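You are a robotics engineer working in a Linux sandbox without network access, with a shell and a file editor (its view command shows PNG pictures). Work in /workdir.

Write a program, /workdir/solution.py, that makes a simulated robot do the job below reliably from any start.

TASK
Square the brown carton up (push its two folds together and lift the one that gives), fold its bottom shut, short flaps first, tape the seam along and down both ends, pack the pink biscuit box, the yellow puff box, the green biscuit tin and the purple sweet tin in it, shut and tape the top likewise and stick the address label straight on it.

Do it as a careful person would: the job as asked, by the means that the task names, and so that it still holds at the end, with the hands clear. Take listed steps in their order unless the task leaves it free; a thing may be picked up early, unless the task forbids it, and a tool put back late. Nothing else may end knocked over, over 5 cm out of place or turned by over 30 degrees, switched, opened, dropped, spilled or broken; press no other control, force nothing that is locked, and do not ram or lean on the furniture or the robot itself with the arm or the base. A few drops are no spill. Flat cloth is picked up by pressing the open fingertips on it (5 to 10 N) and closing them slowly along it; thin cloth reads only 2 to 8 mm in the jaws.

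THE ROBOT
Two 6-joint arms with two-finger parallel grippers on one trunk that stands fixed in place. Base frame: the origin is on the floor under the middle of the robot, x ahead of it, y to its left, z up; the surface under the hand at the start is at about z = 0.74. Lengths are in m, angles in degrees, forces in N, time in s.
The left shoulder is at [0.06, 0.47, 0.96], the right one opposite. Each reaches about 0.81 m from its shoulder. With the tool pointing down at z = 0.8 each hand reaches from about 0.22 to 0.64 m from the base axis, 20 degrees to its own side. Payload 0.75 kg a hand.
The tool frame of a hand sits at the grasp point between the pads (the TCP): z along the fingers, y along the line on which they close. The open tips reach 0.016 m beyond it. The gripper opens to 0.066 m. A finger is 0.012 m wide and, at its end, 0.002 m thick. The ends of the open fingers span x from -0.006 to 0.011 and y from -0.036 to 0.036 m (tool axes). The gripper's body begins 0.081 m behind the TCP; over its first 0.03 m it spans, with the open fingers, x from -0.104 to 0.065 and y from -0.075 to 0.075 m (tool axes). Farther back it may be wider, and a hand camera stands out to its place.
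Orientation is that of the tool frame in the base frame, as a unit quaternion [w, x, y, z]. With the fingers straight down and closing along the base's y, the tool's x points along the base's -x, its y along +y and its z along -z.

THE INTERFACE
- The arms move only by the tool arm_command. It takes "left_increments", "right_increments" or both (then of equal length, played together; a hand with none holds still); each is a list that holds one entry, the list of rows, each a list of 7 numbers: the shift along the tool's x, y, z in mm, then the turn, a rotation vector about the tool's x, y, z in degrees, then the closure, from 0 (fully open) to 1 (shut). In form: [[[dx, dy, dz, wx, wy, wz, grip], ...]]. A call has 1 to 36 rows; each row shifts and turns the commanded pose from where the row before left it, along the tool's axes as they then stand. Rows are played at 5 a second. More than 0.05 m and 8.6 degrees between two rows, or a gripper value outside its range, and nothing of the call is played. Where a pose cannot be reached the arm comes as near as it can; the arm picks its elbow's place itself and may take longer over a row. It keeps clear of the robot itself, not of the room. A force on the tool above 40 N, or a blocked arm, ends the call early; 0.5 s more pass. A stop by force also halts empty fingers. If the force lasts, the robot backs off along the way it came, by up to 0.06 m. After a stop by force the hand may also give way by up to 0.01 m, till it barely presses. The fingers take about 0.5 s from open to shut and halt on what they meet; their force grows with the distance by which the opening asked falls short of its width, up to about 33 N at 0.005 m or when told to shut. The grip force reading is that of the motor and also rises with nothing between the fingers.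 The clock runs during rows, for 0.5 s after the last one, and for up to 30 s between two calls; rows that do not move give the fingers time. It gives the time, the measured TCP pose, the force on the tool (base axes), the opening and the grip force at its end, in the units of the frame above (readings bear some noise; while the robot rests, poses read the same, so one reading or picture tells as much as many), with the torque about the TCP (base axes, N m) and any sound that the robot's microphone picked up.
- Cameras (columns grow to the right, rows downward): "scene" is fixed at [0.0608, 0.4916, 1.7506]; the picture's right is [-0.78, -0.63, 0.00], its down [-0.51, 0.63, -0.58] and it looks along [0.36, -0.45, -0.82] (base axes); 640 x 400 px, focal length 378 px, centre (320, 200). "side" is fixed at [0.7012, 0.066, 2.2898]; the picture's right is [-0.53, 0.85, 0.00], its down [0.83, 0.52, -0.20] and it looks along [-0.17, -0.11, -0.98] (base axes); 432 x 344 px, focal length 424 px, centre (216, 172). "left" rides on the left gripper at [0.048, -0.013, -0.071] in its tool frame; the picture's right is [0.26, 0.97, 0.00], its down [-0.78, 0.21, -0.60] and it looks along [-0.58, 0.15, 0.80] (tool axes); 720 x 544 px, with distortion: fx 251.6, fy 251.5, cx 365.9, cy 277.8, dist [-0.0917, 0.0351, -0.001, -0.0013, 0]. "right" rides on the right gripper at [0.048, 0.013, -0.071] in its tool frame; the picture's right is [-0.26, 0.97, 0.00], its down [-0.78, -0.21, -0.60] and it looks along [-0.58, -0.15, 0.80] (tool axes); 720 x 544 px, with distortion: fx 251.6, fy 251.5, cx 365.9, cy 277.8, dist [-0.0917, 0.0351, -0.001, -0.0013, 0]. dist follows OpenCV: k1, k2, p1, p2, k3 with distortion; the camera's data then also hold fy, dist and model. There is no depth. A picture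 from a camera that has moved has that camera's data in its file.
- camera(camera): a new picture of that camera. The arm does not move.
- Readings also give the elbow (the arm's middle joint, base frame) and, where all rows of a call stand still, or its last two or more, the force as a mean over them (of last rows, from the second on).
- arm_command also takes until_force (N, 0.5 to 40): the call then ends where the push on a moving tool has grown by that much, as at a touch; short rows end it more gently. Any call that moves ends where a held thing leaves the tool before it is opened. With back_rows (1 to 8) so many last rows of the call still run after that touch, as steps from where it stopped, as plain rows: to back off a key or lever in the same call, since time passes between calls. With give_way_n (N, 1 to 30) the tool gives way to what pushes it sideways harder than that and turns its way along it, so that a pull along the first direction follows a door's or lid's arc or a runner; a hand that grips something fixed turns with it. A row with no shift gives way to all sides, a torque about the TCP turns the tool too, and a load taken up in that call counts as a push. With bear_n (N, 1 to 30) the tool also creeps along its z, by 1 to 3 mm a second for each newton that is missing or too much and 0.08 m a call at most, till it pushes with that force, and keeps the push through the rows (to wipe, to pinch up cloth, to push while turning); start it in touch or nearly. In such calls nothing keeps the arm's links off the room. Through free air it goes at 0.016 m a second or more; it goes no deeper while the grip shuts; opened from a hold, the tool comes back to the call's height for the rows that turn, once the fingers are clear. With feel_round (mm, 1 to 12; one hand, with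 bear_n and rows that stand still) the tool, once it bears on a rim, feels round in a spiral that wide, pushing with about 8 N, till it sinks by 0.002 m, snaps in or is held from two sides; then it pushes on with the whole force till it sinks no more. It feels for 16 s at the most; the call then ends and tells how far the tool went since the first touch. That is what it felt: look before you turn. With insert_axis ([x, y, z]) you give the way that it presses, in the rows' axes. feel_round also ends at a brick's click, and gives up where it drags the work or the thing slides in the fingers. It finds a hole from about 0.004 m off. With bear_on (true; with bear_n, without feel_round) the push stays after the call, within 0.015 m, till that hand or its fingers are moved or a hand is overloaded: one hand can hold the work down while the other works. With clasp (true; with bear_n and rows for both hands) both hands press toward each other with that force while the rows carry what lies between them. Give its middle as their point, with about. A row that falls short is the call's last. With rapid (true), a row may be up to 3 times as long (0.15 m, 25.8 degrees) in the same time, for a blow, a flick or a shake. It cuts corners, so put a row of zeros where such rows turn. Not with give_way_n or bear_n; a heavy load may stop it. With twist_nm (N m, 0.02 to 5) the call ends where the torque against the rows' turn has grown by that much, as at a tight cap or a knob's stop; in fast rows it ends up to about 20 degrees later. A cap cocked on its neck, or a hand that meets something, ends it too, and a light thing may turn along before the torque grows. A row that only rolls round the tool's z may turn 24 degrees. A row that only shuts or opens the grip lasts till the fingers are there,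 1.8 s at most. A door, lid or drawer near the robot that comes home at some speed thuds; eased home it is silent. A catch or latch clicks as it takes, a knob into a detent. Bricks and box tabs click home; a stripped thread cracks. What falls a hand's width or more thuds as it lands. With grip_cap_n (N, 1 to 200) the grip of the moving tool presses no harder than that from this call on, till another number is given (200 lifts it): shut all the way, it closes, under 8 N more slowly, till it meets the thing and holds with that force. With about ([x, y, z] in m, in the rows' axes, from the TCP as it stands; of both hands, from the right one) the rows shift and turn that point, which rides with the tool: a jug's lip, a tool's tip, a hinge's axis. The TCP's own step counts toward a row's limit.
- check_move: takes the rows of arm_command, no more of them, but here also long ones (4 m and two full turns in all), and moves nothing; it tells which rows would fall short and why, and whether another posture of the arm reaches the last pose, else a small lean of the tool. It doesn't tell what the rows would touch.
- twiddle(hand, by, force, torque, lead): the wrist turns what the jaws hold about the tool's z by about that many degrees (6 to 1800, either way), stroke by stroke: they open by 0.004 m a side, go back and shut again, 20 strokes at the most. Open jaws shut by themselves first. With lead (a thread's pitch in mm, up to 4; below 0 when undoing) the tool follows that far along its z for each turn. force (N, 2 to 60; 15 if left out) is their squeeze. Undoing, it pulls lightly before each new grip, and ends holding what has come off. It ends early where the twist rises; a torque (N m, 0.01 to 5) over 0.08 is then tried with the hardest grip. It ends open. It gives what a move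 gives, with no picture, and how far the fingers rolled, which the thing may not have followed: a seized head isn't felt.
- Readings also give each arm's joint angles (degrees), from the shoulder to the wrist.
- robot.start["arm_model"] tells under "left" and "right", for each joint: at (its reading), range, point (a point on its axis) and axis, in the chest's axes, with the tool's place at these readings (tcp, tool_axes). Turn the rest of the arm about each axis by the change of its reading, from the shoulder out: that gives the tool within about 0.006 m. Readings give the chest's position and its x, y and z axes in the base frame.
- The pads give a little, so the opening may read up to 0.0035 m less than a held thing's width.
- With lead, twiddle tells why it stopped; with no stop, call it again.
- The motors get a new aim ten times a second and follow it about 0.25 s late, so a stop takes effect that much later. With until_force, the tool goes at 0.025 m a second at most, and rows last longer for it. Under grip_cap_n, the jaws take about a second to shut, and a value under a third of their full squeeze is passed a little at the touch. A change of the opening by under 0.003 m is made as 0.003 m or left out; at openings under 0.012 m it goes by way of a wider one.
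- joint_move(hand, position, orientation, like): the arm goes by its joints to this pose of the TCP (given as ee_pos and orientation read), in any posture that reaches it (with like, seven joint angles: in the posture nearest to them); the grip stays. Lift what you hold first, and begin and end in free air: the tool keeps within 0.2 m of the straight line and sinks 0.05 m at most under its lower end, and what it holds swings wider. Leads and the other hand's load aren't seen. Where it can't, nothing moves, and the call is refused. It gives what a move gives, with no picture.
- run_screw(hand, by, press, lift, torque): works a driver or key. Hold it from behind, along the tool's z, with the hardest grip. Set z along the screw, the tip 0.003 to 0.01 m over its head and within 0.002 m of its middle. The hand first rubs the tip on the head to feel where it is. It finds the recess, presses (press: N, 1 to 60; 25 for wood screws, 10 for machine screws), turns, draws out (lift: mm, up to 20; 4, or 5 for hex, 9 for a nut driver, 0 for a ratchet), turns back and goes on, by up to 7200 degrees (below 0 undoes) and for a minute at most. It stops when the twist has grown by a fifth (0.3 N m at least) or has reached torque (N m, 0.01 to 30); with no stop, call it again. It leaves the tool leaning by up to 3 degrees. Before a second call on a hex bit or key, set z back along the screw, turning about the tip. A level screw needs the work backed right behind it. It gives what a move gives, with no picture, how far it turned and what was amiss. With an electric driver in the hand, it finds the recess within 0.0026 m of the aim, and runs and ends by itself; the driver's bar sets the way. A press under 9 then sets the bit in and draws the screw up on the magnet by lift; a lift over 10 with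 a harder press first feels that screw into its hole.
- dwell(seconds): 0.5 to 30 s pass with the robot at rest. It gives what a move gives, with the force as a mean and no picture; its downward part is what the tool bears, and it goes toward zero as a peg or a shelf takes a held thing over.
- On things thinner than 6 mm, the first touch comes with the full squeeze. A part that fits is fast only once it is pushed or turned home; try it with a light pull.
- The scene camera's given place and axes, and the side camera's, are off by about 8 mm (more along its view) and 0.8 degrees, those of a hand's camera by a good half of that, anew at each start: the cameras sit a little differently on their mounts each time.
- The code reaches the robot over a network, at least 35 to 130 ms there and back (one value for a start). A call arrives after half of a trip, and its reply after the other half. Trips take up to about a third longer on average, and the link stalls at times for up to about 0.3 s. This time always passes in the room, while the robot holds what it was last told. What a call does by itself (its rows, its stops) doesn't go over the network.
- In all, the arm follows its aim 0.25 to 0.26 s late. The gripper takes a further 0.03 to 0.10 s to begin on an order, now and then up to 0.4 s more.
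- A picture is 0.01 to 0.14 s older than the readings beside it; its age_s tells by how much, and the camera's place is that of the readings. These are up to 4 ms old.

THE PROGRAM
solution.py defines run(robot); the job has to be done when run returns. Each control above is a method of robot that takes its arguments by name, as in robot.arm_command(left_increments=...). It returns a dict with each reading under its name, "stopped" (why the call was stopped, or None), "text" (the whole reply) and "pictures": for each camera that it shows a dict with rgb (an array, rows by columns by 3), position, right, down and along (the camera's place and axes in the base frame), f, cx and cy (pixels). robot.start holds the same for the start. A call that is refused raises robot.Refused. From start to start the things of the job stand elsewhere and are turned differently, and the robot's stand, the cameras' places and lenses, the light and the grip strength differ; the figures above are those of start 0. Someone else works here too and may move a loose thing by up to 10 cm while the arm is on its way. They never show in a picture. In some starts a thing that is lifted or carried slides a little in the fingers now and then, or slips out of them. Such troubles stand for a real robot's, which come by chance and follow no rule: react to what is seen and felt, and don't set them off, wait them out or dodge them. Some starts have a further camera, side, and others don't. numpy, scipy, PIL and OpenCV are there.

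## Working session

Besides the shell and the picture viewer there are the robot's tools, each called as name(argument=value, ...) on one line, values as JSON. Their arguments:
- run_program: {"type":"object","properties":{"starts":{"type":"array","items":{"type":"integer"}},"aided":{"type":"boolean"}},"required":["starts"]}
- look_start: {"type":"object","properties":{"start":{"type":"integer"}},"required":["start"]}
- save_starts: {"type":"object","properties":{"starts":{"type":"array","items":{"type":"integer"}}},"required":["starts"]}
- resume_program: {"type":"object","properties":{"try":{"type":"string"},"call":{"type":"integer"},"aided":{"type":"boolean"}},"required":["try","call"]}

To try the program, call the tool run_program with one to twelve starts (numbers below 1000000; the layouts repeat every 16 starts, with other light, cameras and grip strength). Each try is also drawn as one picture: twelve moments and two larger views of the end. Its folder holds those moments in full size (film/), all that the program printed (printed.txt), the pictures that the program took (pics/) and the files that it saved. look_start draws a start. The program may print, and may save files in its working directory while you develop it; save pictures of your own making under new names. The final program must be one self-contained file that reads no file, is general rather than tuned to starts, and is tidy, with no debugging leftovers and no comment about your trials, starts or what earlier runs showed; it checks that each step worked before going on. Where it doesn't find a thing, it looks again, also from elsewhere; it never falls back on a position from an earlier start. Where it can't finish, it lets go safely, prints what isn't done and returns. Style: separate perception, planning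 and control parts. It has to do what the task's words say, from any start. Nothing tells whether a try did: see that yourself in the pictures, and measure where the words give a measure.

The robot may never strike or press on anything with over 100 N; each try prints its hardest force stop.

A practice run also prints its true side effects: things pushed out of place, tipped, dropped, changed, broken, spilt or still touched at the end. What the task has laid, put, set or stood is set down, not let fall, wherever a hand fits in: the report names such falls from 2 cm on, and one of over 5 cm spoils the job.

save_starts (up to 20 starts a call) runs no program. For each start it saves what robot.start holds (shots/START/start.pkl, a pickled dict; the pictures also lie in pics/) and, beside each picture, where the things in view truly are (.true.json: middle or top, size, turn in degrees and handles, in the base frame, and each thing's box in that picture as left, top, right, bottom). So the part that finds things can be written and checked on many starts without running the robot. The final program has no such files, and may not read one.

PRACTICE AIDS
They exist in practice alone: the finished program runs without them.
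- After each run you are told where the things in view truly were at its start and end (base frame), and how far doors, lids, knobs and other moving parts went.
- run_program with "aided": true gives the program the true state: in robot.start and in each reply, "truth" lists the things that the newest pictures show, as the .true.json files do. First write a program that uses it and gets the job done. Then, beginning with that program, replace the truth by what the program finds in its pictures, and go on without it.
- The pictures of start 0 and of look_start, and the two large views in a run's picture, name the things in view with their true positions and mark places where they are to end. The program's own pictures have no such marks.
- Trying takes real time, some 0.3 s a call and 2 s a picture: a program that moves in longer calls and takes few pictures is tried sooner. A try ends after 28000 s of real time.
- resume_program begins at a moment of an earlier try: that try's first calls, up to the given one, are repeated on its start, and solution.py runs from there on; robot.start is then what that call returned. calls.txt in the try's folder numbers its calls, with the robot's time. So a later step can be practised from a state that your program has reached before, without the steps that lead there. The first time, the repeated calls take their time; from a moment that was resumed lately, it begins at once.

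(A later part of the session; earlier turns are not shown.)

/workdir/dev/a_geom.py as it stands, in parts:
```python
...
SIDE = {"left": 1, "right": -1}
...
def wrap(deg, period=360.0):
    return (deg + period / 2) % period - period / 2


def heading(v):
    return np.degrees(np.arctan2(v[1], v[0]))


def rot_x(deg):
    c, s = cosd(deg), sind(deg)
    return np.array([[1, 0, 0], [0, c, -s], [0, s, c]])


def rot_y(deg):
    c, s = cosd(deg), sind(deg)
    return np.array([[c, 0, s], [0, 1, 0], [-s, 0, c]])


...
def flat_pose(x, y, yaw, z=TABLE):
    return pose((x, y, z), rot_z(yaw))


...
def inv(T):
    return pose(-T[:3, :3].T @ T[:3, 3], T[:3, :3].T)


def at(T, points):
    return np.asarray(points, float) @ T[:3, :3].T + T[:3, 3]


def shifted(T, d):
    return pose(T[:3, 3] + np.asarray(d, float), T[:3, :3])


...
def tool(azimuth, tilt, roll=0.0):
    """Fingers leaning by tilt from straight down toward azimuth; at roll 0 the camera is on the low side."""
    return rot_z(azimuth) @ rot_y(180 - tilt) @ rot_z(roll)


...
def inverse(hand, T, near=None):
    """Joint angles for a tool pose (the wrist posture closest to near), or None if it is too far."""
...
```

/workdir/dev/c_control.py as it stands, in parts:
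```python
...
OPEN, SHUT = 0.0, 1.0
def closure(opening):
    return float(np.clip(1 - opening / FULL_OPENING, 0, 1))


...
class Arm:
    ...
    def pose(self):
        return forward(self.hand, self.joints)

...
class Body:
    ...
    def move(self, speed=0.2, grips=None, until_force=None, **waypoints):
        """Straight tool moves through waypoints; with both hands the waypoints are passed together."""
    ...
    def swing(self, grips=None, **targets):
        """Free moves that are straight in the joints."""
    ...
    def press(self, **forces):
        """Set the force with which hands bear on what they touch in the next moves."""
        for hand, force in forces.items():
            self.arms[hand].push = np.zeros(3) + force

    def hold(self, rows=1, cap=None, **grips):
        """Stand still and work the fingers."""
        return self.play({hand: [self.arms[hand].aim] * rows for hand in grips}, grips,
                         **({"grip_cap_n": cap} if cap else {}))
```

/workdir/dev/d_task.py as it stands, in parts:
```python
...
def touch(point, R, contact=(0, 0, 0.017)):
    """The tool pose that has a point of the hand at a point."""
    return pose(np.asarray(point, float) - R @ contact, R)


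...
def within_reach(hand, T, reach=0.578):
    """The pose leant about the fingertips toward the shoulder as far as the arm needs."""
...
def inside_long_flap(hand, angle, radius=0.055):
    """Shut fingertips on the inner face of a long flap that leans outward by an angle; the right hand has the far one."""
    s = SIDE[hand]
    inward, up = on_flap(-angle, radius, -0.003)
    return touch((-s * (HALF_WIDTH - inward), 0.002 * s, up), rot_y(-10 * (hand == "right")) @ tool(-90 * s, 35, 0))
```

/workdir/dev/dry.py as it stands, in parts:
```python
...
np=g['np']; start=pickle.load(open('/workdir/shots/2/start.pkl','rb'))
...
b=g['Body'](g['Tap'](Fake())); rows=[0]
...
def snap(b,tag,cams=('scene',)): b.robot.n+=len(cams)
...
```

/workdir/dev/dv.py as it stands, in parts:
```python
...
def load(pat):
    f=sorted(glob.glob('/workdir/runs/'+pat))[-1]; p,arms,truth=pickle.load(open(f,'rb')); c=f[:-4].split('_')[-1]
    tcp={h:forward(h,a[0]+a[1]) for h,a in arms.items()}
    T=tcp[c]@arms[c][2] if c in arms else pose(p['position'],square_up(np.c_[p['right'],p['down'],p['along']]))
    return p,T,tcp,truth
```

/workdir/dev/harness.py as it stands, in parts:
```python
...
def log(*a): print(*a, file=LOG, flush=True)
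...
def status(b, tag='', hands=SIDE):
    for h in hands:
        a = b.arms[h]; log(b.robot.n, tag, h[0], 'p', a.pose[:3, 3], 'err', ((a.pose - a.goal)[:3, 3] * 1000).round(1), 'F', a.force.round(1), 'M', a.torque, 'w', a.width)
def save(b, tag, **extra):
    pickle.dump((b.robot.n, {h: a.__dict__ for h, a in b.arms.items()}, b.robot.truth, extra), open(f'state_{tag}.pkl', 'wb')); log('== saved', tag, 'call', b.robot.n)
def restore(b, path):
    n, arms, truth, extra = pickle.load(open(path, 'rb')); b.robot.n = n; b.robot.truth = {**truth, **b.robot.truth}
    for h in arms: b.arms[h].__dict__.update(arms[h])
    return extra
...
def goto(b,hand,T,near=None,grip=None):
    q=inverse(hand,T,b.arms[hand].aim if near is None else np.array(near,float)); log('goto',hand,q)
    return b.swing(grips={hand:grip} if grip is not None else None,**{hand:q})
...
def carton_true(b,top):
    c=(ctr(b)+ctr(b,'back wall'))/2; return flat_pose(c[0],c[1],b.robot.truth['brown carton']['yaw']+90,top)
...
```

```bash
cd /workdir/runs/060_start2; ls; cat log.txt | tail -20; python3 - <<'E'
import pickle,numpy as np
np.set_printoptions(precision=3,suppress=True,linewidth=200)
n,arms,truth,extra=pickle.load(open('state_turned.pkl','rb'))
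for k,v in truth.items(): print(k,{a:b for a,b in v.items() if a not in('name','box')})
for h,a in arms.items(): print(h,a['aim'],a['grip'])
E
```

```text
calls.txt
film
film.png
log.txt
pics
printed.txt
rec.pkl
s214_touch_scene.pkl
s214_touch_scene.png
s220_carried_scene.pkl
s220_carried_scene.png
s222_up_scene.pkl
s222_up_scene.png
s224_half_scene.pkl
s224_half_scene.png
s226_over_scene.pkl
s226_over_scene.png
s228_low_scene.pkl
s228_low_scene.png
s230_down_scene.pkl
s230_down_scene.png
s232_turned_scene.pkl
s232_turned_scene.png
solution.py
state_turned.pkl
220  l p [0.416 0.126 0.847] err [-6.6 -2.3 -2.3] F [-4.5  9.2  2.1] M [ 0.08 -0.06 -0.03] w 0.0007
220  r p [ 0.426 -0.133  0.848] err [ 3.8 -4.4 -1.7] F [ 6.5 -5.5 -1.7] M [-0.05  0.07  0.07] w 0.001
222 up carton [0.345, -0.001, 0.899] yaw -87.0 tilt 91 bbf=90 btf~0 bw=92 fbf=90 ftf~1 lbf=96 ltf=0 lw=88 rbf=96 rtf=-0 rw=88 
222  l p [0.42  0.132 0.928] err [-2.3 -0.  -2. ] F [-0.9  5.9  1.2] M [ 0.14 -0.03 -0.01] w 0.0013
222  r p [ 0.423 -0.131  0.929] err [ 0.3  1.2 -1.3] F [ 1.8 -6.1  0.8] M [-0.14  0.02  0.08] w 0.002
224 half carton [0.386, -0.001, 1.003] yaw -90.0 tilt 178 bbf=90 btf~0 bw=92 fbf=90 ftf~1 lbf=96 ltf=0 lw=88 rbf=96 rtf=-0 rw=88 
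224  l p [0.419 0.132 0.925] err [-1.2 -0.6 -2.9] F [ 2.5  6.2 -1.2] M [ 0.01 -0.06  0.01] w 0.0013
224  r p [ 0.419 -0.132  0.926] err [-1.5  0.5 -1.9] F [ 2.3 -5.5 -1.5] M [0.09 0.   0.01] w 0.0017
226 over carton [0.492, -0.001, 0.963] yaw -92.0 tilt 91 bbf=90 btf~0 bw=92 fbf=90 ftf~1 lbf=95 ltf=0 lw=88 rbf=95 rtf=-0 rw=88 
226  l p [0.416 0.132 0.928] err [-1.6 -0.5 -2.3] F [ 3.7  5.8 -4.8] M [-0.01 -0.03 -0.05] w 0.0017
226  r p [ 0.416 -0.132  0.928] err [-1.3  0.6 -1.8] F [ 2.3 -6.  -3.8] M [ 0.06 -0.03 -0.03] w 0.0017
   ! 227 315.9 heard: thud
228 low carton [0.489, -0.001, 0.79] yaw -93.0 tilt 90 bbf~90 btf=1 bw=92 fbf=90 ftf=1 lbf=94 ltf=4 lw=88 rbf=94 rtf=3 rw=88 
228  l p [0.417 0.13  0.845] err [-0.5  0.9  0.6] F [-2.8  9.   3.8] M [-0.06  0.02 -0.02] w 0.001
228  r p [ 0.416 -0.13   0.844] err [-1.5 -0.5 -0.3] F [-3.2 -7.7  2.6] M [0.08 0.05 0.  ] w 0.0017
230 down carton [0.493, -0.001, 0.79] yaw -92.0 tilt 90 bbf~90 btf=1 bw=92 fbf=90 ftf=1 lbf=94 ltf=2 lw=88 rbf=94 rtf=2 rw=88 
230  l p [0.421 0.13  0.839] err [ 3.4  0.8 11.9] F [-9.  18.5 16.7] M [ 0.03 -0.05 -0.04] w 0.0023
230  r p [ 0.422 -0.13   0.839] err [ 4.1 -1.  12.1] F [-10.2 -19.1  20. ] M [ 0.09 -0.03 -0.08] w 0.0026
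232 turned carton [0.493, -0.001, 0.79] yaw -92.0 tilt 90 bbf=90 btf=1 bw=92 fbf~90 ftf=1 lbf=94 ltf=2 lw=88 rbf=94 rtf=2 rw=88 
== saved turned call 232
brown carton {'centre': [0.493, -0.001, 0.79], 'size': [0.22, 0.096, 0.004], 'yaw': -92.0, 'tilt': 90, 'foot_top_z': [0.742, 0.838], 'at': 321.2}
pink biscuit box {'centre': [0.372, 0.39, 0.766], 'size': [0.09, 0.052, 0.036], 'yaw': -90.0, 'tilt': 0, 'foot_top_z': [0.748, 0.784], 'at': 321.2}
brown carton inside {'top': [0.412, 0.003, 0.748], 'size': [0.208, 0.138], 'yaw': -93.0, 'at': 315.9}
yellow puff box {'centre': [0.468, 0.39, 0.766], 'size': [0.09, 0.052, 0.036], 'yaw': -90.0, 'tilt': 0, 'foot_top_z': [0.748, 0.784], 'at': 321.2}
green biscuit tin {'centre': [0.372, 0.282, 0.766], 'size': [0.056, 0.056, 0.037], 'yaw': -90.0, 'tilt': 0, 'foot_top_z': [0.748, 0.785], 'at': 321.2}
purple sweet tin {'centre': [0.473, 0.284, 0.766], 'size': [0.056, 0.056, 0.037], 'yaw': -90.0, 'tilt': 0, 'foot_top_z': [0.748, 0.785], 'at': 321.2}
address label {'centre': [0.654, -0.345, 0.815], 'size': [0.076, 0.114, 0.0], 'yaw': -90.0, 'tilt': 0, 'foot_top_z': [0.814, 0.816], 'at': 321.2}
order board {'centre': [0.42, 0.345, 0.744], 'size': [0.2, 0.19, 0.008], 'yaw': -90.0, 'tilt': 0, 'foot_top_z': [0.74, 0.748], 'at': 122.0}
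brown carton back bottom flap {'centre': [0.378, -0.002, 0.742], 'handles': [[0.406, -0.039, 0.742]], 'moves': 'turns', 'axis': [-0.04, -1.0, 0.0], 'pivot': [0.34, -0.001, 0.742], 'now': 90.4, 'shut_open': [90.0, 0.0], 'at': 321.2}
brown carton front bottom flap {'centre': [0.455, 0.001, 0.742], 'handles': [[0.427, 0.038, 0.742]], 'moves': 'turns', 'axis': [0.04, 1.0, 0.0], 'pivot': [0.493, -0.001, 0.742], 'now': 90.4, 'shut_open': [90.0, 0.0], 'at': 317.3}
brown carton left bottom flap {'centre': [0.421, 0.073, 0.748], 'handles': [[0.397, 0.043, 0.751]], 'moves': 'turns', 'axis': [-1.0, 0.0, 0.0], 'pivot': [0.421, 0.111, 0.746], 'now': 94.2, 'shut_open': [90.0, 0.0], 'at': 321.2}
brown carton right bottom flap {'centre': [0.412, -0.074, 0.748], 'handles': [[0.436, -0.044, 0.75]], 'moves': 'turns', 'axis': [1.0, 0.0, 0.0], 'pivot': [0.412, -0.112, 0.746], 'now': 93.9, 'shut_open': [90.0, 0.0], 'at': 321.2}
brown carton back wall {'centre': [0.34, -0.001, 0.79], 'moves': 'turns', 'axis': [0.0, 0.0, -1.0], 'pivot': [0.337, -0.111, 0.79], 'now': 92.4, 'shut_open': [90.0, 0.0], 'at': 321.2}
brown carton left wall {'centre': [0.421, 0.111, 0.79], 'moves': 'turns', 'axis': [0.0, 0.0, -1.0], 'pivot': [0.346, 0.109, 0.79], 'now': 87.6, 'shut_open': [90.0, 0.0], 'at': 321.2}
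brown carton right wall {'centre': [0.412, -0.112, 0.79], 'moves': 'turns', 'axis': [0.0, 0.0, -1.0], 'pivot': [0.487, -0.11, 0.79], 'now': 87.6, 'shut_open': [90.0, 0.0], 'at': 321.2}
brown carton back top flap {'centre': [0.34, -0.001, 0.876], 'handles': [[0.341, -0.001, 0.906]], 'moves': 'turns', 'axis': [0.04, 1.0, 0.0], 'pivot': [0.34, -0.001, 0.838], 'now': 0.7, 'shut_open': [90.0, 0.0], 'at': 321.2}
brown carton left top flap {'centre': [0.421, 0.11, 0.872], 'handles': [[0.421, 0.109, 0.902]], 'moves': 'turns', 'axis': [1.0, 0.0, 0.0], 'pivot': [0.421, 0.111, 0.834], 'now': 1.5, 'shut_open': [90.0, 0.0], 'at': 321.2}
blue tape gun {'centre': [0.459, -0.368, 0.769], 'size': [0.307, 0.125, 0.058], 'yaw': 10.0, 'tilt': 0, 'foot_top_z': [0.74, 0.798], 'handles': [[0.37, -0.401, 0.769]], 'at': 287.2}
brown carton right top flap {'centre': [0.412, -0.111, 0.872], 'handles': [[0.412, -0.111, 0.902]], 'moves': 'turns', 'axis': [-1.0, 0.0, 0.0], 'pivot': [0.412, -0.112, 0.834], 'now': 1.5, 'shut_open': [90.0, 0.0], 'at': 321.2}
brown carton front top flap {'centre': [0.493, -0.001, 0.876], 'handles': [[0.492, 0.0, 0.906]], 'moves': 'turns', 'axis': [-0.04, -1.0, 0.0], 'pivot': [0.493, -0.001, 0.838], 'now': 1.0, 'shut_open': [90.0, 0.0], 'at': 321.2}
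label feeder {'centre': [0.68, -0.345, 0.777], 'size': [0.12, 0.118, 0.075], 'yaw': -90.0, 'tilt': 0, 'foot_top_z': [0.74, 0.815], 'at': 283.4}
left [ 20.932  14.235 109.034  67.364  55.991 160.403] 0.9696969696969697
right [ 20.932  14.235 109.034  67.364  55.991 160.403] 0.9696969696969697
```

```bash
cd /workdir/dev; cat > e7.py <<'E'
def experiment(b):
    restore(b,'../060_start2/state_turned.pkl'); L,R=b.arms['left'],b.arms['right']
    S=carton_true(b,0.838); S=flat_pose(S[0,3],S[1,3],wrap(heading(S[:3,0]),180),0.838); log(S)
    b.swing(**{h:inverse(h,S@shifted(inside_long_flap(h,-20),(0,0,0.06)),b.arms[h].aim) for h in SIDE})
    b.move(0.1,**{h:S@inside_long_flap(h,-15) for h in SIDE}); last=-15; snap(b,'in')
    for a,f in ((20,(1,0)),(50,(1,1)),(80,(0,2))):
        b.press(**{h:S[:3,:3]@(-SIDE[h]*f[0],0,-f[1]) for h in SIDE})
        b.move(0.05,**{h:[S@inside_long_flap(h,t) for t in np.linspace(last,a,4)] for h in SIDE}); last=a; status(b,f'a{a}'); snap(b,f'a{a}')
    b.press(left=0,right=0)
    b.move(0.1,**{h:[S@inside_long_flap(h,50),S@inside_long_flap(h,20),S@shifted(inside_long_flap(h,20),(0,0.05*SIDE[h],0.1))] for h in SIDE}); snap(b,'splayed'); save(b,'splayed',S=S)
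E
./mk e7.py; python3 dry.py; cat /workdir/runs/dry/log.txt | tail -5
```

```text
dry ok, calls 244 seconds 15.9
237 a20 r p [ 0.505 -0.016  0.904] err [0. 0. 0.] F [-0.6  1.  -2.6] M [-0.03 -0.06 -0.09] w 0.0017
239 a50 l p [0.302 0.015 0.89 ] err [0. 0. 0.] F [ 0.1 -0.9 -2.7] M [ 0.01 -0.05  0.1 ] w 0.0017
239 a50 r p [ 0.529 -0.017  0.889] err [0. 0. 0.] F [-0.6  1.  -2.6] M [-0.03 -0.06 -0.09] w 0.0017
241 a80 l p [0.288 0.015 0.864] err [0. 0. 0.] F [ 0.1 -0.9 -2.7] M [ 0.01 -0.05  0.1 ] w 0.0017
241 a80 r p [ 0.542 -0.017  0.864] err [0. 0. 0.] F [-0.6  1.  -2.6] M [-0.03 -0.06 -0.09] w 0.0017
```

resume_program(try="060", call=232, aided=true)

```text
refused: try: one of 052_start2, 053_start2, 054_start2, 055_start2, 056_start2, 057_start2, 058_start2, 059_start2, 060_start2, 061_start2, 062_start2, 063_start2
```

```bash
cd /workdir; dev/last "s*scene.png" -c 5 -s 1.2 --crop 170,60,470,360
```

```text
063_start2/
[[ 0.695 -0.719  0.     0.429]
 [ 0.719  0.695  0.    -0.032]
 [ 0.     0.     1.     0.86 ]
 [ 0.     0.     0.     1.   ]]
220 carried carton [0.3, -0.018, 0.864] yaw -91.0 tilt 90 bbf=90 btf~0 bw=92 fbf=90 ftf~1 lbf=97 ltf=0 lw=88 rbf=96 rtf=-0 rw=88 
220  l p [0.381 0.124 0.869] err [-1.3  1.  -2. ] F [ 4.5 -2.1 -2.6] M [ 0.07 -0.03  0.02] w 0.0017
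220  r p [ 0.383 -0.162  0.87 ] err [ 0.4  1.2 -0.5] F [ 3.5  3.1 -3. ] M [-0.08  0.   -0.14] w 0.0017
224 clamp carton [0.3, -0.019, 0.864] yaw -91.0 tilt 90 bbf=90 btf~0 bw=92 fbf=90 ftf~1 lbf=97 ltf=0 lw=88 rbf=96 rtf=-0 rw=88 
224  l p [0.381 0.11  0.836] err [-1.2 -0.4 -1.3] F [-2.7  8.6  3.9] M [ 0.12  0.02 -0.08] w 0.0013
224  r p [ 0.376 -0.154  0.837] err [-0.9  0.2 -1. ] F [-3.6 -9.4  3.6] M [-0.04  0.   -0.08] w 0.002
226 up carton [0.299, -0.021, 0.958] yaw -90.0 tilt 90 bbf=90 btf~0 bw=92 fbf=90 ftf~1 lbf=97 ltf=0 lw=88 rbf=96 rtf=-0 rw=88 
226  l p [0.379 0.108 0.929] err [-2.9 -1.9 -2. ] F [ 3.3  5.4 -4.5] M [ 0.12  0.01 -0.01] w 0.0013
226  r p [ 0.377 -0.155  0.929] err [ 0.1 -0.6 -1.9] F [ 3.8 -5.3 -4.6] M [-0.02 -0.02 -0.07] w 0.0017
228 half carton [0.406, -0.021, 1.008] yaw -90.0 tilt 179 bbf=90 btf~0 bw=92 fbf=90 ftf~1 lbf=96 ltf=0 lw=88 rbf=96 rtf=-0 rw=88 
228  l p [0.377 0.109 0.929] err [-1.8 -1.3  0.6] F [ 2.8  5.6 -0.8] M [-0.08 -0.04 -0.11] w 0.0013
228  r p [ 0.375 -0.155  0.928] err [-0.1 -0.1  0.1] F [ 0.3 -6.5 -0.7] M [0.16 0.02 0.03] w 0.0017
230 over carton [0.451, -0.021, 0.899] yaw -91.0 tilt 89 bbf=90 btf=0 bw=92 fbf=90 ftf~1 lbf=95 ltf=0 lw=88 rbf=95 rtf=-0 rw=88 
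230  l p [0.375 0.111 0.928] err [-2.1  0.3 -2.8] F [ 1.3  5.8 -4.1] M [0.02 0.   0.04] w 0.0013
230  r p [ 0.37  -0.153  0.93 ] err [-2.   1.4 -0.8] F [ 3.4 -5.2 -3.8] M [0.08 0.01 0.1 ] w 0.0017
233 down carton [0.45, -0.021, 0.793] yaw -92.0 tilt 89 bbf=90 btf=0 bw=92 fbf=90 ftf~1 lbf=95 ltf=0 lw=88 rbf=95 rtf=-0 rw=88 
233  l p [0.375 0.111 0.824] err [-1.7  0.8 -1.4] F [-3.2  8.8  2.5] M [0.14 0.04 0.01] w 0.0013
233  r p [ 0.368 -0.152  0.824] err [-4.5  1.7 -1.9] F [-2.6 -8.3  2.8] M [-0.1   0.    0.02] w 0.0017
Traceback (most recent call last):
  File "solution.py", line 563, in run
    try: experiment(b)
         ~~~~~~~~~~^^^
  File "solution.py", line 616, in experiment
    clamp(S,0); b.move(0.05,**way([(0.823,9,270)],0.02)); b.move(0.15,**way([(0.88,25,270),(0.96,45,270)],0.04)); b.resync(*SIDE); snap(b,'turned'); save(b,'turned')
                                                          ~~~~~~^^^^^^^^^^^^^^^^^^^^^^^^^^^^^^^^^^^^^^^^^^^^^^^^
  File "solution.py", line 394, in move
    paths = {hand: self.arms[hand].joints_along(p) for hand, p in poses.items()}
                   ~~~~~~~~~~~~~~~~~~~~~~~~~~~~^^^
  File "solution.py", line 267, in joints_along
    raise Trouble(f"the {self.hand} hand cannot reach {np.round(T[:3, 3], 3)}")
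<run_path>.Trouble: the left hand cannot reach [0.377 0.146 0.972]
```

View /workdir/v/a.png

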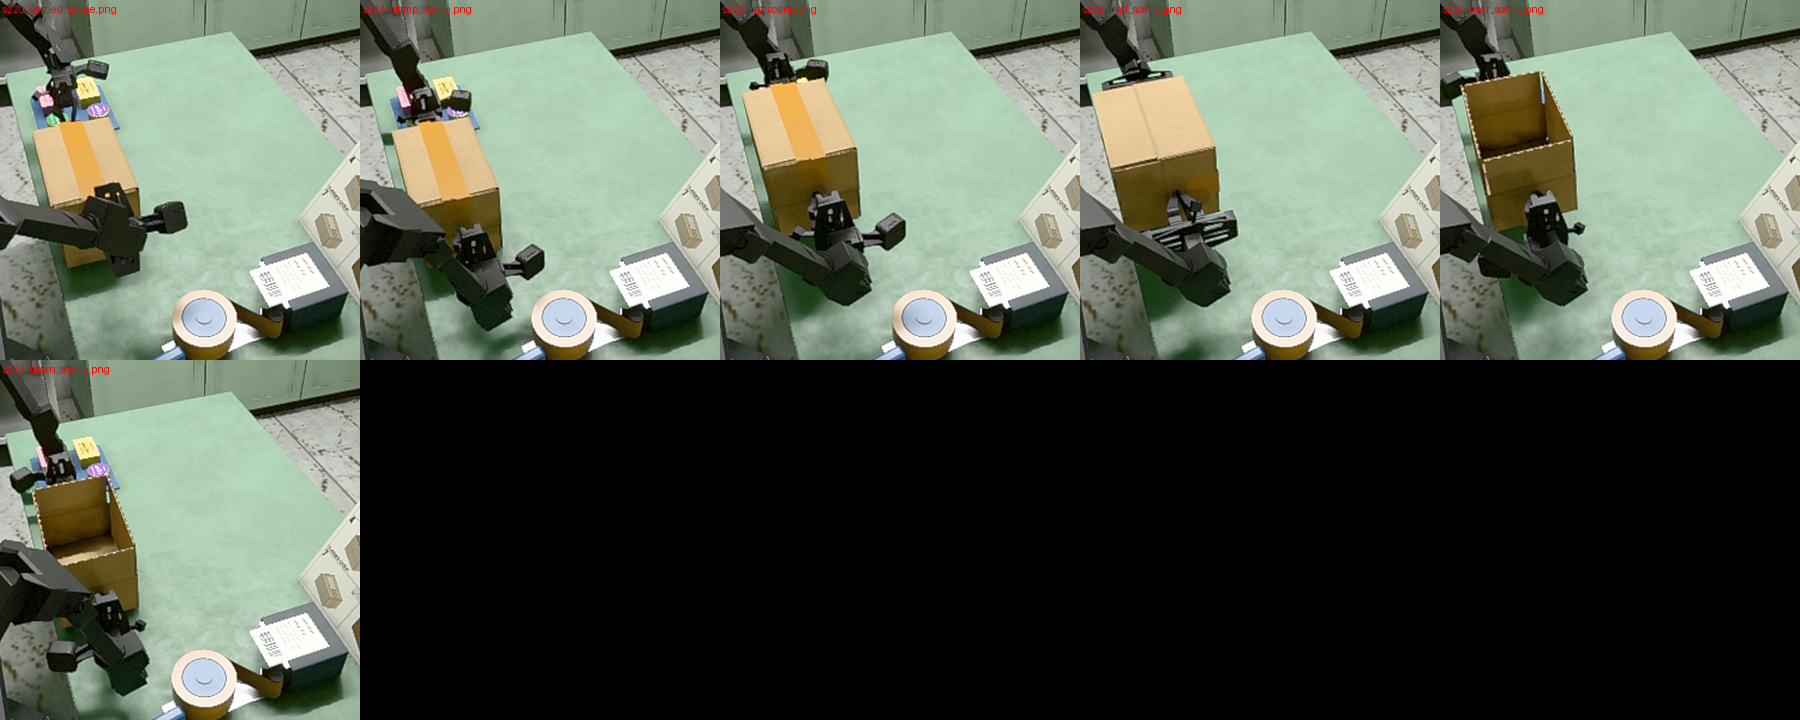

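resume_program(try="060_start2", call=232, aided=true)

```text
start 2: the program ran to its end; ended at 338 s after 12 calls; force stops 0; side effects: none; picture: runs/064_start2/film.png
truly, at the start (base frame, m): brown carton middle [0.45, 0.045, 0.742], turned -90.0 degrees; pink biscuit box middle [0.372, 0.39, 0.766], turned -90.0 degrees; brown carton inside top [0.407, 0.045, 0.818], turned -90.0 degrees; yellow puff box middle [0.468, 0.39, 0.766], turned -90.0 degrees; green biscuit tin middle [0.372, 0.282, 0.766], turned -90.0 degrees; purple sweet tin middle [0.468, 0.282, 0.766], turned -90.0 degrees; address label middle [0.654, -0.345, 0.815], turned -90.0 degrees; order board middle [0.42, 0.345, 0.744], turned -90.0 degrees; brown carton back bottom flap middle [0.363, -0.105, 0.751], turned to 0.0 degrees (shut 90.0, open 0.0); brown carton front bottom flap middle [0.363, 0.045, 0.742], turned to 0.0 degrees (shut 90.0, open 0.0); brown carton left bottom flap middle [0.367, 0.08, 0.748], turned to 0.0 degrees (shut 90.0, open 0.0); brown carton right bottom flap middle [0.367, -0.14, 0.744], turned to -0.0 degrees (shut 90.0, open 0.0); brown carton back wall middle [0.45, -0.105, 0.751], turned to 178.0 degrees (shut 90.0, open 0.0); brown carton left wall middle [0.45, 0.08, 0.748], turned to 2.0 degrees (shut 90.0, open 0.0); brown carton right wall middle [0.45, -0.14, 0.744], turned to 2.0 degrees (shut 90.0, open 0.0); brown carton back top flap middle [0.536, -0.105, 0.751], turned to 0.0 degrees (shut 90.0, open 0.0)
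truly, at the end (base frame, m): brown carton middle [0.495, 0.009, 0.79], turned -89.0 degrees; pink biscuit box middle [0.372, 0.39, 0.766], turned -90.0 degrees; brown carton inside top [0.418, 0.008, 0.748], turned -89.0 degrees; yellow puff box middle [0.468, 0.39, 0.766], turned -90.0 degrees; green biscuit tin middle [0.372, 0.282, 0.766], turned -90.0 degrees; purple sweet tin middle [0.473, 0.284, 0.766], turned -90.0 degrees; address label middle [0.654, -0.345, 0.815], turned -90.0 degrees; brown carton back top flap middle [0.319, 0.0, 0.869], turned to -34.7 degrees (shut 90.0, open 0.0); brown carton front top flap middle [0.514, 0.009, 0.871], turned to -30.1 degrees (shut 90.0, open 0.0); brown carton right top flap middle [0.42, -0.106, 0.872], turned to 1.5 degrees (shut 90.0, open 0.0); brown carton left top flap middle [0.416, 0.116, 0.872], turned to 1.5 degrees (shut 90.0, open 0.0); brown carton back wall middle [0.341, 0.001, 0.79], turned to 92.4 degrees (shut 90.0, open 0.0); brown carton right wall middle [0.419, -0.107, 0.79], turned to 87.6 degrees (shut 90.0, open 0.0); brown carton left wall middle [0.416, 0.117, 0.79], turned to 87.6 degrees (shut 90.0, open 0.0); brown carton left bottom flap middle [0.418, 0.079, 0.748], turned to 94.2 degrees (shut 90.0, open 0.0); brown carton front bottom flap middle [0.456, 0.008, 0.742], turned to 90.4 degrees (shut 90.0, open 0.0)
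truly, parts that move: brown carton back bottom flap turns from 90 (shut) to 0 (open) degrees: 0 at the start, 0 to 90.5 on the way, 90.4 at the end; brown carton front bottom flap turns from 90 (shut) to 0 (open) degrees: 0 at the start, 0 to 90.5 on the way, 90.4 at the end; brown carton left bottom flap turns from 90 (shut) to 0 (open) degrees: 0 at the start, 0 to 97.2 on the way, 94.2 at the end; brown carton right bottom flap turns from 90 (shut) to 0 (open) degrees: -0 at the start, -0 to 96.5 on the way, 93.9 at the end; brown carton back wall turns from 90 (shut) to 0 (open) degrees: 178 at the start, 92.3 to 178 on the way, 92.4 at the end; brown carton left wall turns from 90 (shut) to 0 (open) degrees: 2 at the start, 2 to 87.7 on the way, 87.6 at the end; brown carton right wall turns from 90 (shut) to 0 (open) degrees: 2 at the start, 2 to 87.7 on the way, 87.6 at the end; brown carton back top flap turns from 90 (shut) to 0 (open) degrees: 0 at the start, -72.5 to 0.7 on the way, -34.7 at the end
```

```bash
cd /workdir; dev/last "s*scene.png" -c 5 -s 1.2 --crop 170,60,470,360
```

```text
064_start2/
[[ 0.999  0.035  0.     0.416]
 [-0.035  0.999  0.    -0.001]
 [ 0.     0.     1.     0.838]
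 [ 0.     0.     0.     1.   ]]
236 in carton [0.493, -0.001, 0.79] yaw -92.0 tilt 90 bbf=90 btf=0 bw=92 fbf=90 ftf=1 lbf~94 ltf=2 lw=88 rbf=94 rtf=2 rw=88 
237 a20 l p [0.336 0.016 0.906] err [10.1  2.   1. ] F [ 8.8 -7.  -0.2] M [ 0.13  0.06 -0.18] w 0.0007
237 a20 r p [ 0.491 -0.005  0.903] err [-13.4  10.4  -1.2] F [-9.4 -4.   1.4] M [ 0.01 -0.1  -0.11] w 0.0013
238 a20 carton [0.49, 0.013, 0.79] yaw -87.0 tilt 90 bbf=90 btf=-13 bw=92 fbf=90 ftf=-12 lbf~94 ltf=2 lw=88 rbf=94 rtf=2 rw=88 
239 a50 l p [0.319 0.018 0.899] err [17.2  2.8  9. ] F [ 8.7 -3.   4.6] M [ 0.07  0.   -0.11] w 0.0007
239 a50 r p [0.513 0.001 0.897] err [-16.1  17.8   7.4] F [-10.4  -4.4   7. ] M [ 0.04 -0.02 -0.02] w 0.0013
240 a50 carton [0.493, 0.019, 0.79] yaw -86.0 tilt 90 bbf=90 btf=-30 bw=92 fbf=90 ftf=-31 lbf~94 ltf=2 lw=88 rbf=94 rtf=2 rw=88 
241 a80 l p [0.299 0.016 0.87 ] err [10.8  0.4  6. ] F [ 3.6 -0.7  7.9] M [ 0.    0.   -0.12] w 0.001
241 a80 r p [0.53  0.001 0.876] err [-12.2  18.1  12.2] F [-5.2  0.4  8.1] M [0.02 0.03 0.08] w 0.002
242 a80 carton [0.493, 0.018, 0.79] yaw -86.0 tilt 90 bbf=90 btf=-72 bw=92 fbf=90 ftf=-64 lbf~94 ltf=2 lw=88 rbf=94 rtf=2 rw=88 
244 splayed carton [0.495, 0.009, 0.79] yaw -89.0 tilt 90 bbf~90 btf=-35 bw=92 fbf=90 ftf=-30 lbf=94 ltf=2 lw=88 rbf=94 rtf=2 rw=88 
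== saved splayed call 244
```

View /workdir/v/a.png

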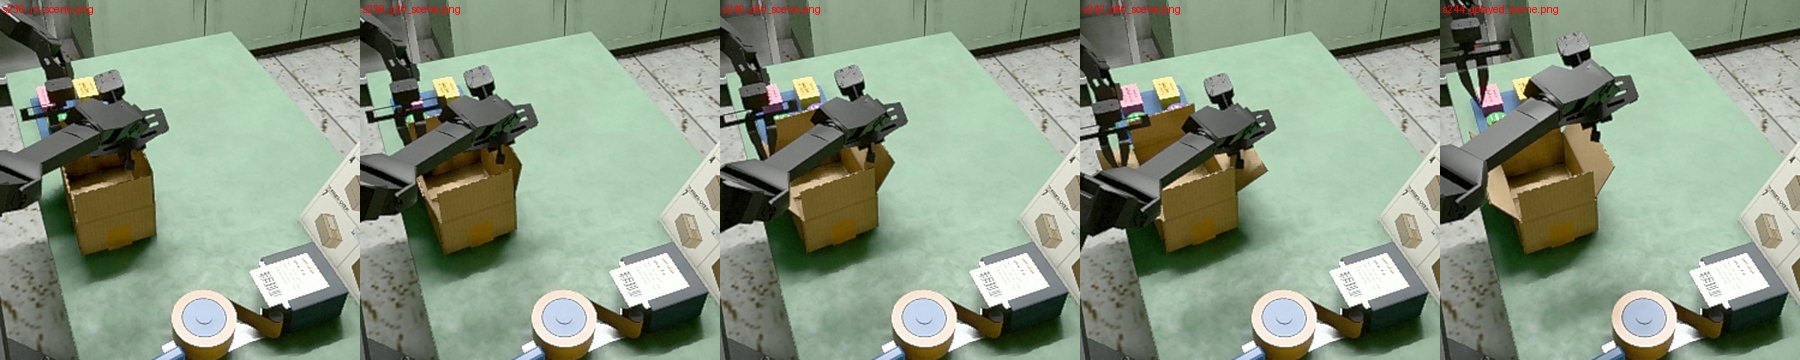

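```bash
cd /workdir/dev; cat > e8.py <<'E'
def experiment(b):
    S=restore(b,'../064_start2/state_splayed.pkl')['S']; L,R=b.arms['left'],b.arms['right']
    b.swing(right=inverse('right',pose((0.33,-0.33,1.0),tool(0,0)),R.aim))
    for name,side,layer in (('pink biscuit box',1,0),('yellow puff box',-1,0),('green biscuit tin',1,1),('purple sweet tin',-1,1)):
        t=b.robot.truth[name]; G=flat_pose(t['centre'][0],t['centre'][1],t['yaw']+90,t['foot_top_z'][1])
        S=carton_true(b,0.838); S=flat_pose(S[0,3],S[1,3],wrap(heading(S[:3,0]),180),0.838)
        if layer==0:
            H=touch((0,0,-0.015),tool(-90,12,0),(0.0025,0,0.017)); put=S@pose((side*0.032,0,0.7475+0.036+0.006-0.838),rot_y(-11*side))
        else:
            H=touch((0,0,-0.016),tool(0,0,0),(0.0025,0,0.017)); put=S@pose((side*0.032,0,0.7475+0.073+0.005-0.838),rot_x(-5))
        goto(b,'left',shifted(G@H,(0,0,0.17)),grip=OPEN)
        b.move(0.2,left=shifted(G@H,(0,0,0.04))); snap(b,'over',('left',)); b.move(0.06,left=G@H); b.hold(6,cap=9,left=SHUT); status(b,'grip',['left']); log(b.reply['left_grip_force'])
        b.move(0.15,left=shifted(G@H,(0,0,0.20))); status(b,'lift',['left']); snap(b,'lift',('left',))
        top=S@pose((0,0,0.13),put[:3,:3]@inv(S)[:3,:3])
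        b.move(0.2,left=[top@H]); snap(b,'above',('left',))
        b.move(0.1,left=[shifted(put,S[:3,:3]@(-side*0.02,0,0.10))@H,shifted(put,S[:3,:3]@(-side*0.003,0,0.02))@H]); b.move(0.04,left=put@H); status(b,'put',['left']); snap(b,'put',('left','scene')); log(b.robot.truth[name])
        b.hold(3,left=closure(0.058 if layer==0 else 0.064))
        b.move(0.1,left=[shifted(put,S[:3,:3]@(-side*0.003,0,0.02))@H,shifted(put,S[:3,:3]@(-side*0.02,0,0.10))@H,top@H]); snap(b,'out',('left','scene')); t=b.robot.truth[name]; log(t, at(inv(S),t['centre']))
    goto(b,'left',pose((0.33,0.33,1.0),tool(0,0)),grip=OPEN); snap(b,'packed'); save(b,'packed',S=S)
E
./mk e8.py; python3 dry.py; grep goto /workdir/runs/dry/log.txt | tail -5
```

```text
goto left [  6.823  -4.565 116.495  12.945  67.155 -88.126]
goto left [  5.228  12.397  94.729  12.562  72.172 -88.559]Traceback (most recent call last):
  File "/workdir/dev/dry.py", line 21, in <module>
    g['experiment'](b); print('dry ok, calls',b.robot.n,'seconds',rows[0]*0.2)
    ~~~~~~~~~~~~~~~^^^
  File "solution.py", line 612, in experiment
    b.move(0.2,left=[top@H]); snap(b,'above',('left',))
    ~~~~~~^^^^^^^^^^^^^^^^^^
  File "solution.py", line 394, in move
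    paths = {hand: self.arms[hand].joints_along(p) for hand, p in poses.items()}
                   ~~~~~~~~~~~~~~~~~~~~~~~~~~~~^^^
  File "solution.py", line 267, in joints_along
    raise Trouble(f"the {self.hand} hand cannot reach {np.round(T[:3, 3], 3)}")
sol.Trouble: the left hand cannot reach [0.418 0.006 0.97 ]
```

```bash
cd /workdir/dev; python3 - <<'E'
s=open('e8.py').read()
s=s.replace("tool(0,0,0),(0.0025,0,0.017)); put","tool(0,12*(side>0),0),(0.0025,0,0.017)); put")
s=s.replace("b.move(0.2,left=[top@H])","b.move(0.2,left=[within_reach('left',shifted(top@H,(0,0.15,0.01))),within_reach('left',top@H)])")
s=s.replace("shifted(put,S[:3,:3]@(-side*0.02,0,0.10))@H","within_reach('left',shifted(put,S[:3,:3]@(-side*0.02,0,0.10))@H,0.585)")
s=s.replace(",top@H]); snap(b,'out'",",within_reach('left',top@H)]); snap(b,'out'")
open('e8.py','w').write(s)
E
./mk e8.py; python3 dry.py; grep goto /workdir/runs/dry/log.txt | tail -5
```

```text
dry ok, calls 315 seconds 78.4
goto left [  6.823  -4.565 116.495  12.945  67.155 -88.126]
goto left [  5.228  12.397  94.729  12.562  72.172 -88.559]
goto left [ 34.916  -2.017 113.557  -7.996  58.821  38.484]
goto left [24.116 20.67  81.552 -0.    77.778 24.116]
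goto left [ 27.408  -9.169 111.825  -0.     77.344  27.408]
```

resume_program(try="064_start2", call=244, aided=true)

```text
start 2: the program ran to its end; ended at 427 s after 71 calls; force stops 0; side effects: none; picture: runs/065_start2/film.png
truly, at the start (base frame, m): brown carton middle [0.45, 0.045, 0.742], turned -90.0 degrees; pink biscuit box middle [0.372, 0.39, 0.766], turned -90.0 degrees; brown carton inside top [0.407, 0.045, 0.818], turned -90.0 degrees; yellow puff box middle [0.468, 0.39, 0.766], turned -90.0 degrees; green biscuit tin middle [0.372, 0.282, 0.766], turned -90.0 degrees; purple sweet tin middle [0.468, 0.282, 0.766], turned -90.0 degrees; address label middle [0.654, -0.345, 0.815], turned -90.0 degrees; order board middle [0.42, 0.345, 0.744], turned -90.0 degrees; brown carton back bottom flap middle [0.363, -0.105, 0.751], turned to 0.0 degrees (shut 90.0, open 0.0); brown carton front bottom flap middle [0.363, 0.045, 0.742], turned to 0.0 degrees (shut 90.0, open 0.0); brown carton left bottom flap middle [0.367, 0.08, 0.748], turned to 0.0 degrees (shut 90.0, open 0.0); brown carton right bottom flap middle [0.367, -0.14, 0.744], turned to -0.0 degrees (shut 90.0, open 0.0); brown carton back wall middle [0.45, -0.105, 0.751], turned to 178.0 degrees (shut 90.0, open 0.0); brown carton left wall middle [0.45, 0.08, 0.748], turned to 2.0 degrees (shut 90.0, open 0.0); brown carton right wall middle [0.45, -0.14, 0.744], turned to 2.0 degrees (shut 90.0, open 0.0); brown carton back top flap middle [0.536, -0.105, 0.751], turned to 0.0 degrees (shut 90.0, open 0.0)
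truly, at the end (base frame, m): brown carton middle [0.495, 0.009, 0.79], turned -89.0 degrees; pink biscuit box middle [0.454, 0.006, 0.765], turned -87.0 degrees; brown carton inside top [0.418, 0.008, 0.748], turned -89.0 degrees; yellow puff box middle [0.385, 0.006, 0.765], turned -90.0 degrees; green biscuit tin middle [0.45, 0.001, 0.802], turned -90.0 degrees; purple sweet tin middle [0.388, 0.001, 0.802], turned -89.0 degrees; address label middle [0.654, -0.345, 0.815], turned -90.0 degrees; brown carton left top flap middle [0.417, 0.116, 0.872], turned to 1.5 degrees (shut 90.0, open 0.0); order board middle [0.42, 0.345, 0.744], turned -90.0 degrees; brown carton right top flap middle [0.42, -0.106, 0.872], turned to 1.5 degrees (shut 90.0, open 0.0); blue tape gun middle [0.459, -0.368, 0.769], turned 10.0 degrees; brown carton left wall middle [0.417, 0.117, 0.79], turned to 87.6 degrees (shut 90.0, open 0.0); brown carton right wall middle [0.42, -0.106, 0.79], turned to 87.6 degrees (shut 90.0, open 0.0); brown carton back top flap middle [0.32, 0.001, 0.869], turned to -34.6 degrees (shut 90.0, open 0.0); brown carton left bottom flap middle [0.419, 0.079, 0.746], turned to 90.0 degrees (shut 90.0, open 0.0); brown carton right bottom flap middle [0.418, -0.068, 0.746], turned to 90.1 degrees (shut 90.0, open 0.0)
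truly, parts that move: brown carton back bottom flap turns from 90 (shut) to 0 (open) degrees: 0 at the start, 0 to 90.4 on the way, 90.4 at the end; brown carton front bottom flap turns from 90 (shut) to 0 (open) degrees: 0 at the start, 0 to 90.4 on the way, 90.4 at the end; brown carton left bottom flap turns from 90 (shut) to 0 (open) degrees: 0 at the start, 0 to 94.2 on the way, 90 at the end; brown carton right bottom flap turns from 90 (shut) to 0 (open) degrees: -0 at the start, -0 to 93.9 on the way, 90.1 at the end; brown carton back wall turns from 90 (shut) to 0 (open) degrees: 178 at the start, 92.4 to 178 on the way, 92.4 at the end; brown carton left wall turns from 90 (shut) to 0 (open) degrees: 2 at the start, 2 to 87.6 on the way, 87.6 at the end; brown carton right wall turns from 90 (shut) to 0 (open) degrees: 2 at the start, 2 to 87.6 on the way, 87.6 at the end; brown carton back top flap turns from 90 (shut) to 0 (open) degrees: 0 at the start, -72.5 to 0.7 on the way, -34.6 at the end
```

```bash
cd /workdir; dev/last "s*left.png" -c 5 -s 0.5 | cut -c1-260
```

```text
065_start2/
goto left [  6.823  -4.565 116.495  12.945  67.155 -88.126]
248 over carton [0.495, 0.009, 0.79] yaw -89.0 tilt 90 bbf~90 btf=-35 bw~92 fbf~90 ftf~-30 lbf=94 ltf=2 lw=88 rbf=94 rtf=2 rw=88 
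250 grip l p [0.372 0.392 0.784] err [ 0.3  1.  -1.8] F [-0.5  0.2  2.7] M [ 0.02 -0.2   0.09] w 0.0505
5.4
251 lift l p [0.371 0.393 0.983] err [-1.   1.6 -3.3] F [-0.2  0.4 -3.3] M [-0.04 -0.08  0.02] w 0.0505
252 lift carton [0.495, 0.009, 0.79] yaw -89.0 tilt 90 bbf~90 btf=-35 bw=92 fbf~90 ftf~-30 lbf~94 ltf=2 lw=88 rbf=94 rtf=2 rw=88 
254 above carton [0.495, 0.009, 0.79] yaw -89.0 tilt 90 bbf=90 btf=-35 bw=92 fbf=90 ftf=-30 lbf~94 ltf=2 lw=88 rbf~94 rtf=2 rw=88 
256 put l p [0.448 0.006 0.79 ] err [-1.4 -0.3 -1.8] F [-5.1  4.7  0.9] M [0.1  0.05 0.04] w 0.0505
258 put carton [0.495, 0.009, 0.79] yaw -89.0 tilt 90 bbf=90 btf~-35 bw=92 fbf=90 ftf=-30 lbf=91 ltf~2 lw=88 rbf=91 rtf=2 rw=88 
{'name': 'pink biscuit box', 'centre': [0.453, 0.005, 0.772], 'size': [0.09, 0.052, 0.036], 'yaw': -89.0, 'tilt': 11, 'foot_top_z': [0.749, 0.794], 'at': 358.4}
262 out carton [0.497, 0.008, 0.79] yaw -90.0 tilt 90 bbf=90 btf=-35 bw=92 fbf=90 ftf=-30 lbf~91 ltf=2 lw=88 rbf~91 rtf=2 rw=88 
{'name': 'pink biscuit box', 'centre': [0.452, 0.006, 0.766], 'size': [0.09, 0.052, 0.036], 'yaw': -87.0, 'tilt': 0, 'foot_top_z': [0.748, 0.784], 'at': 362.7} [ 0.034  0.    -0.072]
goto left [  5.228  12.397  94.729  12.562  72.172 -88.559]
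265 over carton [0.497, 0.008, 0.79] yaw -90.0 tilt 90 bbf~90 btf=-35 bw~92 fbf~90 ftf~-30 lbf=90 ltf=2 lw=88 rbf=91 rtf=2 rw=88 
267 grip l p [0.467 0.391 0.783] err [-0.7 -0.2 -2.7] F [0.5 0.3 2.7] M [ 0.06 -0.1  -0.05] w 0.0512
7.8
268 lift l p [0.467 0.391 0.98 ] err [-0.9 -0.5 -6. ] F [ 1.1 -0.4 -3.1] M [-0.04 -0.07  0.02] w 0.0512
269 lift carton [0.497, 0.008, 0.79] yaw -90.0 tilt 90 bbf~90 btf=-35 bw~92 fbf~90 ftf~-30 lbf=90 ltf=2 lw=88 rbf=91 rtf=2 rw=88 
271 above carton [0.497, 0.008, 0.79] yaw -90.0 tilt 90 bbf=90 btf=-35 bw=92 fbf=90 ftf=-30 lbf~90 ltf=2 lw=88 rbf~91 rtf=2 rw=88 
273 put l p [0.39  0.007 0.79 ] err [ 1.5  1.7 -1.6] F [ 1.3 -0.3  1.6] M [ 0.12  0.04 -0.04] w 0.0512
275 put carton [0.497, 0.008, 0.79] yaw -90.0 tilt 90 bbf=90 btf=-35 bw=92 fbf=90 ftf~-30 lbf=90 ltf~2 lw=88 rbf=91 rtf=2 rw=88 
{'name': 'yellow puff box', 'centre': [0.387, 0.006, 0.772], 'size': [0.09, 0.052, 0.036], 'yaw': -90.0, 'tilt': 11, 'foot_top_z': [0.749, 0.795], 'at': 379.8}
279 out carton [0.495, 0.009, 0.79] yaw -89.0 tilt 90 bbf=90 btf=-35 bw=92 fbf=90 ftf=-30 lbf~90 ltf=2 lw=88 rbf~90 rtf=2 rw=88 
{'name': 'yellow puff box', 'centre': [0.385, 0.006, 0.765], 'size': [0.09, 0.052, 0.036], 'yaw': -90.0, 'tilt': 0, 'foot_top_z': [0.747, 0.784], 'at': 384.1} [-0.035  0.001 -0.073]
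goto left [ 34.916  -2.017 113.557  -7.996  58.821  38.484]
282 over carton [0.495, 0.009, 0.79] yaw -89.0 tilt 90 bbf=90 btf=-35 bw=92 fbf~90 ftf~-30 lbf=90 ltf=2 lw=88 rbf~90 rtf=2 rw~88 
284 grip l p [0.369 0.283 0.784] err [-1.4  1.3 -2.6] F [ 0.1 -0.4  2.8] M [-0.04  0.13  0.05] w 0.0545
8.3
285 lift l p [0.371 0.284 0.983] err [-0.4  2.5 -2.9] F [-0.4  0.  -2.8] M [ 0.   -0.05  0.03] w 0.0545
286 lift carton [0.495, 0.009, 0.79] yaw -89.0 tilt 90 bbf~90 btf=-35 bw~92 fbf~90 ftf=-30 lbf=90 ltf=2 lw=88 rbf~90 rtf=2 rw=88 
288 above carton [0.495, 0.009, 0.79] yaw -89.0 tilt 90 bbf=90 btf=-35 bw=92 fbf=90 ftf=-30 lbf~90 ltf=2 lw=88 rbf~90 rtf=2 rw=88 
290 put l p [0.447 0.006 0.825] err [-2.1  0.2 -1.6] F [-1.   1.4  0. ] M [0.09 0.1  0.02] w 0.0545
292 put carton [0.495, 0.009, 0.79] yaw -89.0 tilt 90 bbf=90 btf~-35 bw=92 fbf=90 ftf=-30 lbf=90 ltf~2 lw=88 rbf=90 rtf=2 rw=88 
{'name': 'green biscuit tin', 'centre': [0.451, 0.002, 0.808], 'size': [0.056, 0.056, 0.037], 'yaw': -89.0, 'tilt': 5, 'foot_top_z': [0.787, 0.829], 'at': 400.9}
296 out carton [0.495, 0.009, 0.79] yaw -89.0 tilt 90 bbf=90 btf=-35 bw=92 fbf=90 ftf=-30 lbf~90 ltf=2 lw=88 rbf~90 rtf=2 rw=88 
{'name': 'green biscuit tin', 'centre': [0.45, 0.001, 0.802], 'size': [0.056, 0.056, 0.037], 'yaw': -90.0, 'tilt': 0, 'foot_top_z': [0.783, 0.82], 'at': 405.1} [ 0.031 -0.005 -0.036]
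goto left [24.116 20.67  81.552 -0.    77.778 24.116]
299 over carton [0.495, 0.009, 0.79] yaw -89.0 tilt 90 bbf=90 btf~-35 bw~92 fbf=90 ftf=-30 lbf=90 ltf=2 lw=88 rbf~90 rtf=2 rw~88 
301 grip l p [0.475 0.285 0.785] err [-0.2  1.  -0.8] F [ 0.6 -0.1  3.7] M [-0.01  0.06  0.01] w 0.0545
6.6
302 lift l p [0.474 0.286 0.98 ] err [-1.2  2.1 -5.6] F [ 1.2  0.2 -3.3] M [-0.1  -0.05 -0.01] w 0.0545
303 lift carton [0.495, 0.009, 0.79] yaw -89.0 tilt 90 bbf~90 btf=-35 bw~92 fbf~90 ftf=-30 lbf=90 ltf=2 lw=88 rbf~90 rtf=2 rw=88 
305 above carton [0.495, 0.009, 0.79] yaw -89.0 tilt 90 bbf=90 btf=-35 bw=92 fbf=90 ftf=-30 lbf~90 ltf=2 lw=88 rbf~90 rtf=2 rw=88 
307 put l p [0.39  0.006 0.826] err [ 1.3  1.4 -1. ] F [ 0.6 -0.9  0.9] M [ 0.08  0.03 -0.01] w 0.0545
309 put carton [0.495, 0.009, 0.79] yaw -89.0 tilt 90 bbf=90 btf=-35 bw=92 fbf=90 ftf~-30 lbf=90 ltf~2 lw=88 rbf=90 rtf=2 rw=88 
{'name': 'purple sweet tin', 'centre': [0.389, 0.002, 0.805], 'size': [0.056, 0.056, 0.037], 'yaw': -89.0, 'tilt': 5, 'foot_top_z': [0.784, 0.826], 'at': 420.3}
313 out carton [0.495, 0.009, 0.79] yaw -89.0 tilt 90 bbf=90 btf=-35 bw=92 fbf=90 ftf=-30 lbf~90 ltf=2 lw=88 rbf~90 rtf=2 rw=88 
{'name': 'purple sweet tin', 'centre': [0.388, 0.001, 0.802], 'size': [0.056, 0.056, 0.037], 'yaw': -89.0, 'tilt': 0, 'foot_top_z': [0.783, 0.82], 'at': 424.6} [-0.031 -0.003 -0.036]
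goto left [ 27.408  -9.169 111.825  -0.     77.344  27.408]
315 packed carton [0.495, 0.009, 0.79] yaw -89.0 tilt 90 bbf~90 btf=-35 bw~92 fbf~90 ftf~-30 lbf=90 ltf=2 lw=88 rbf=90 rtf=2 rw=88 
== saved packed call 315
```

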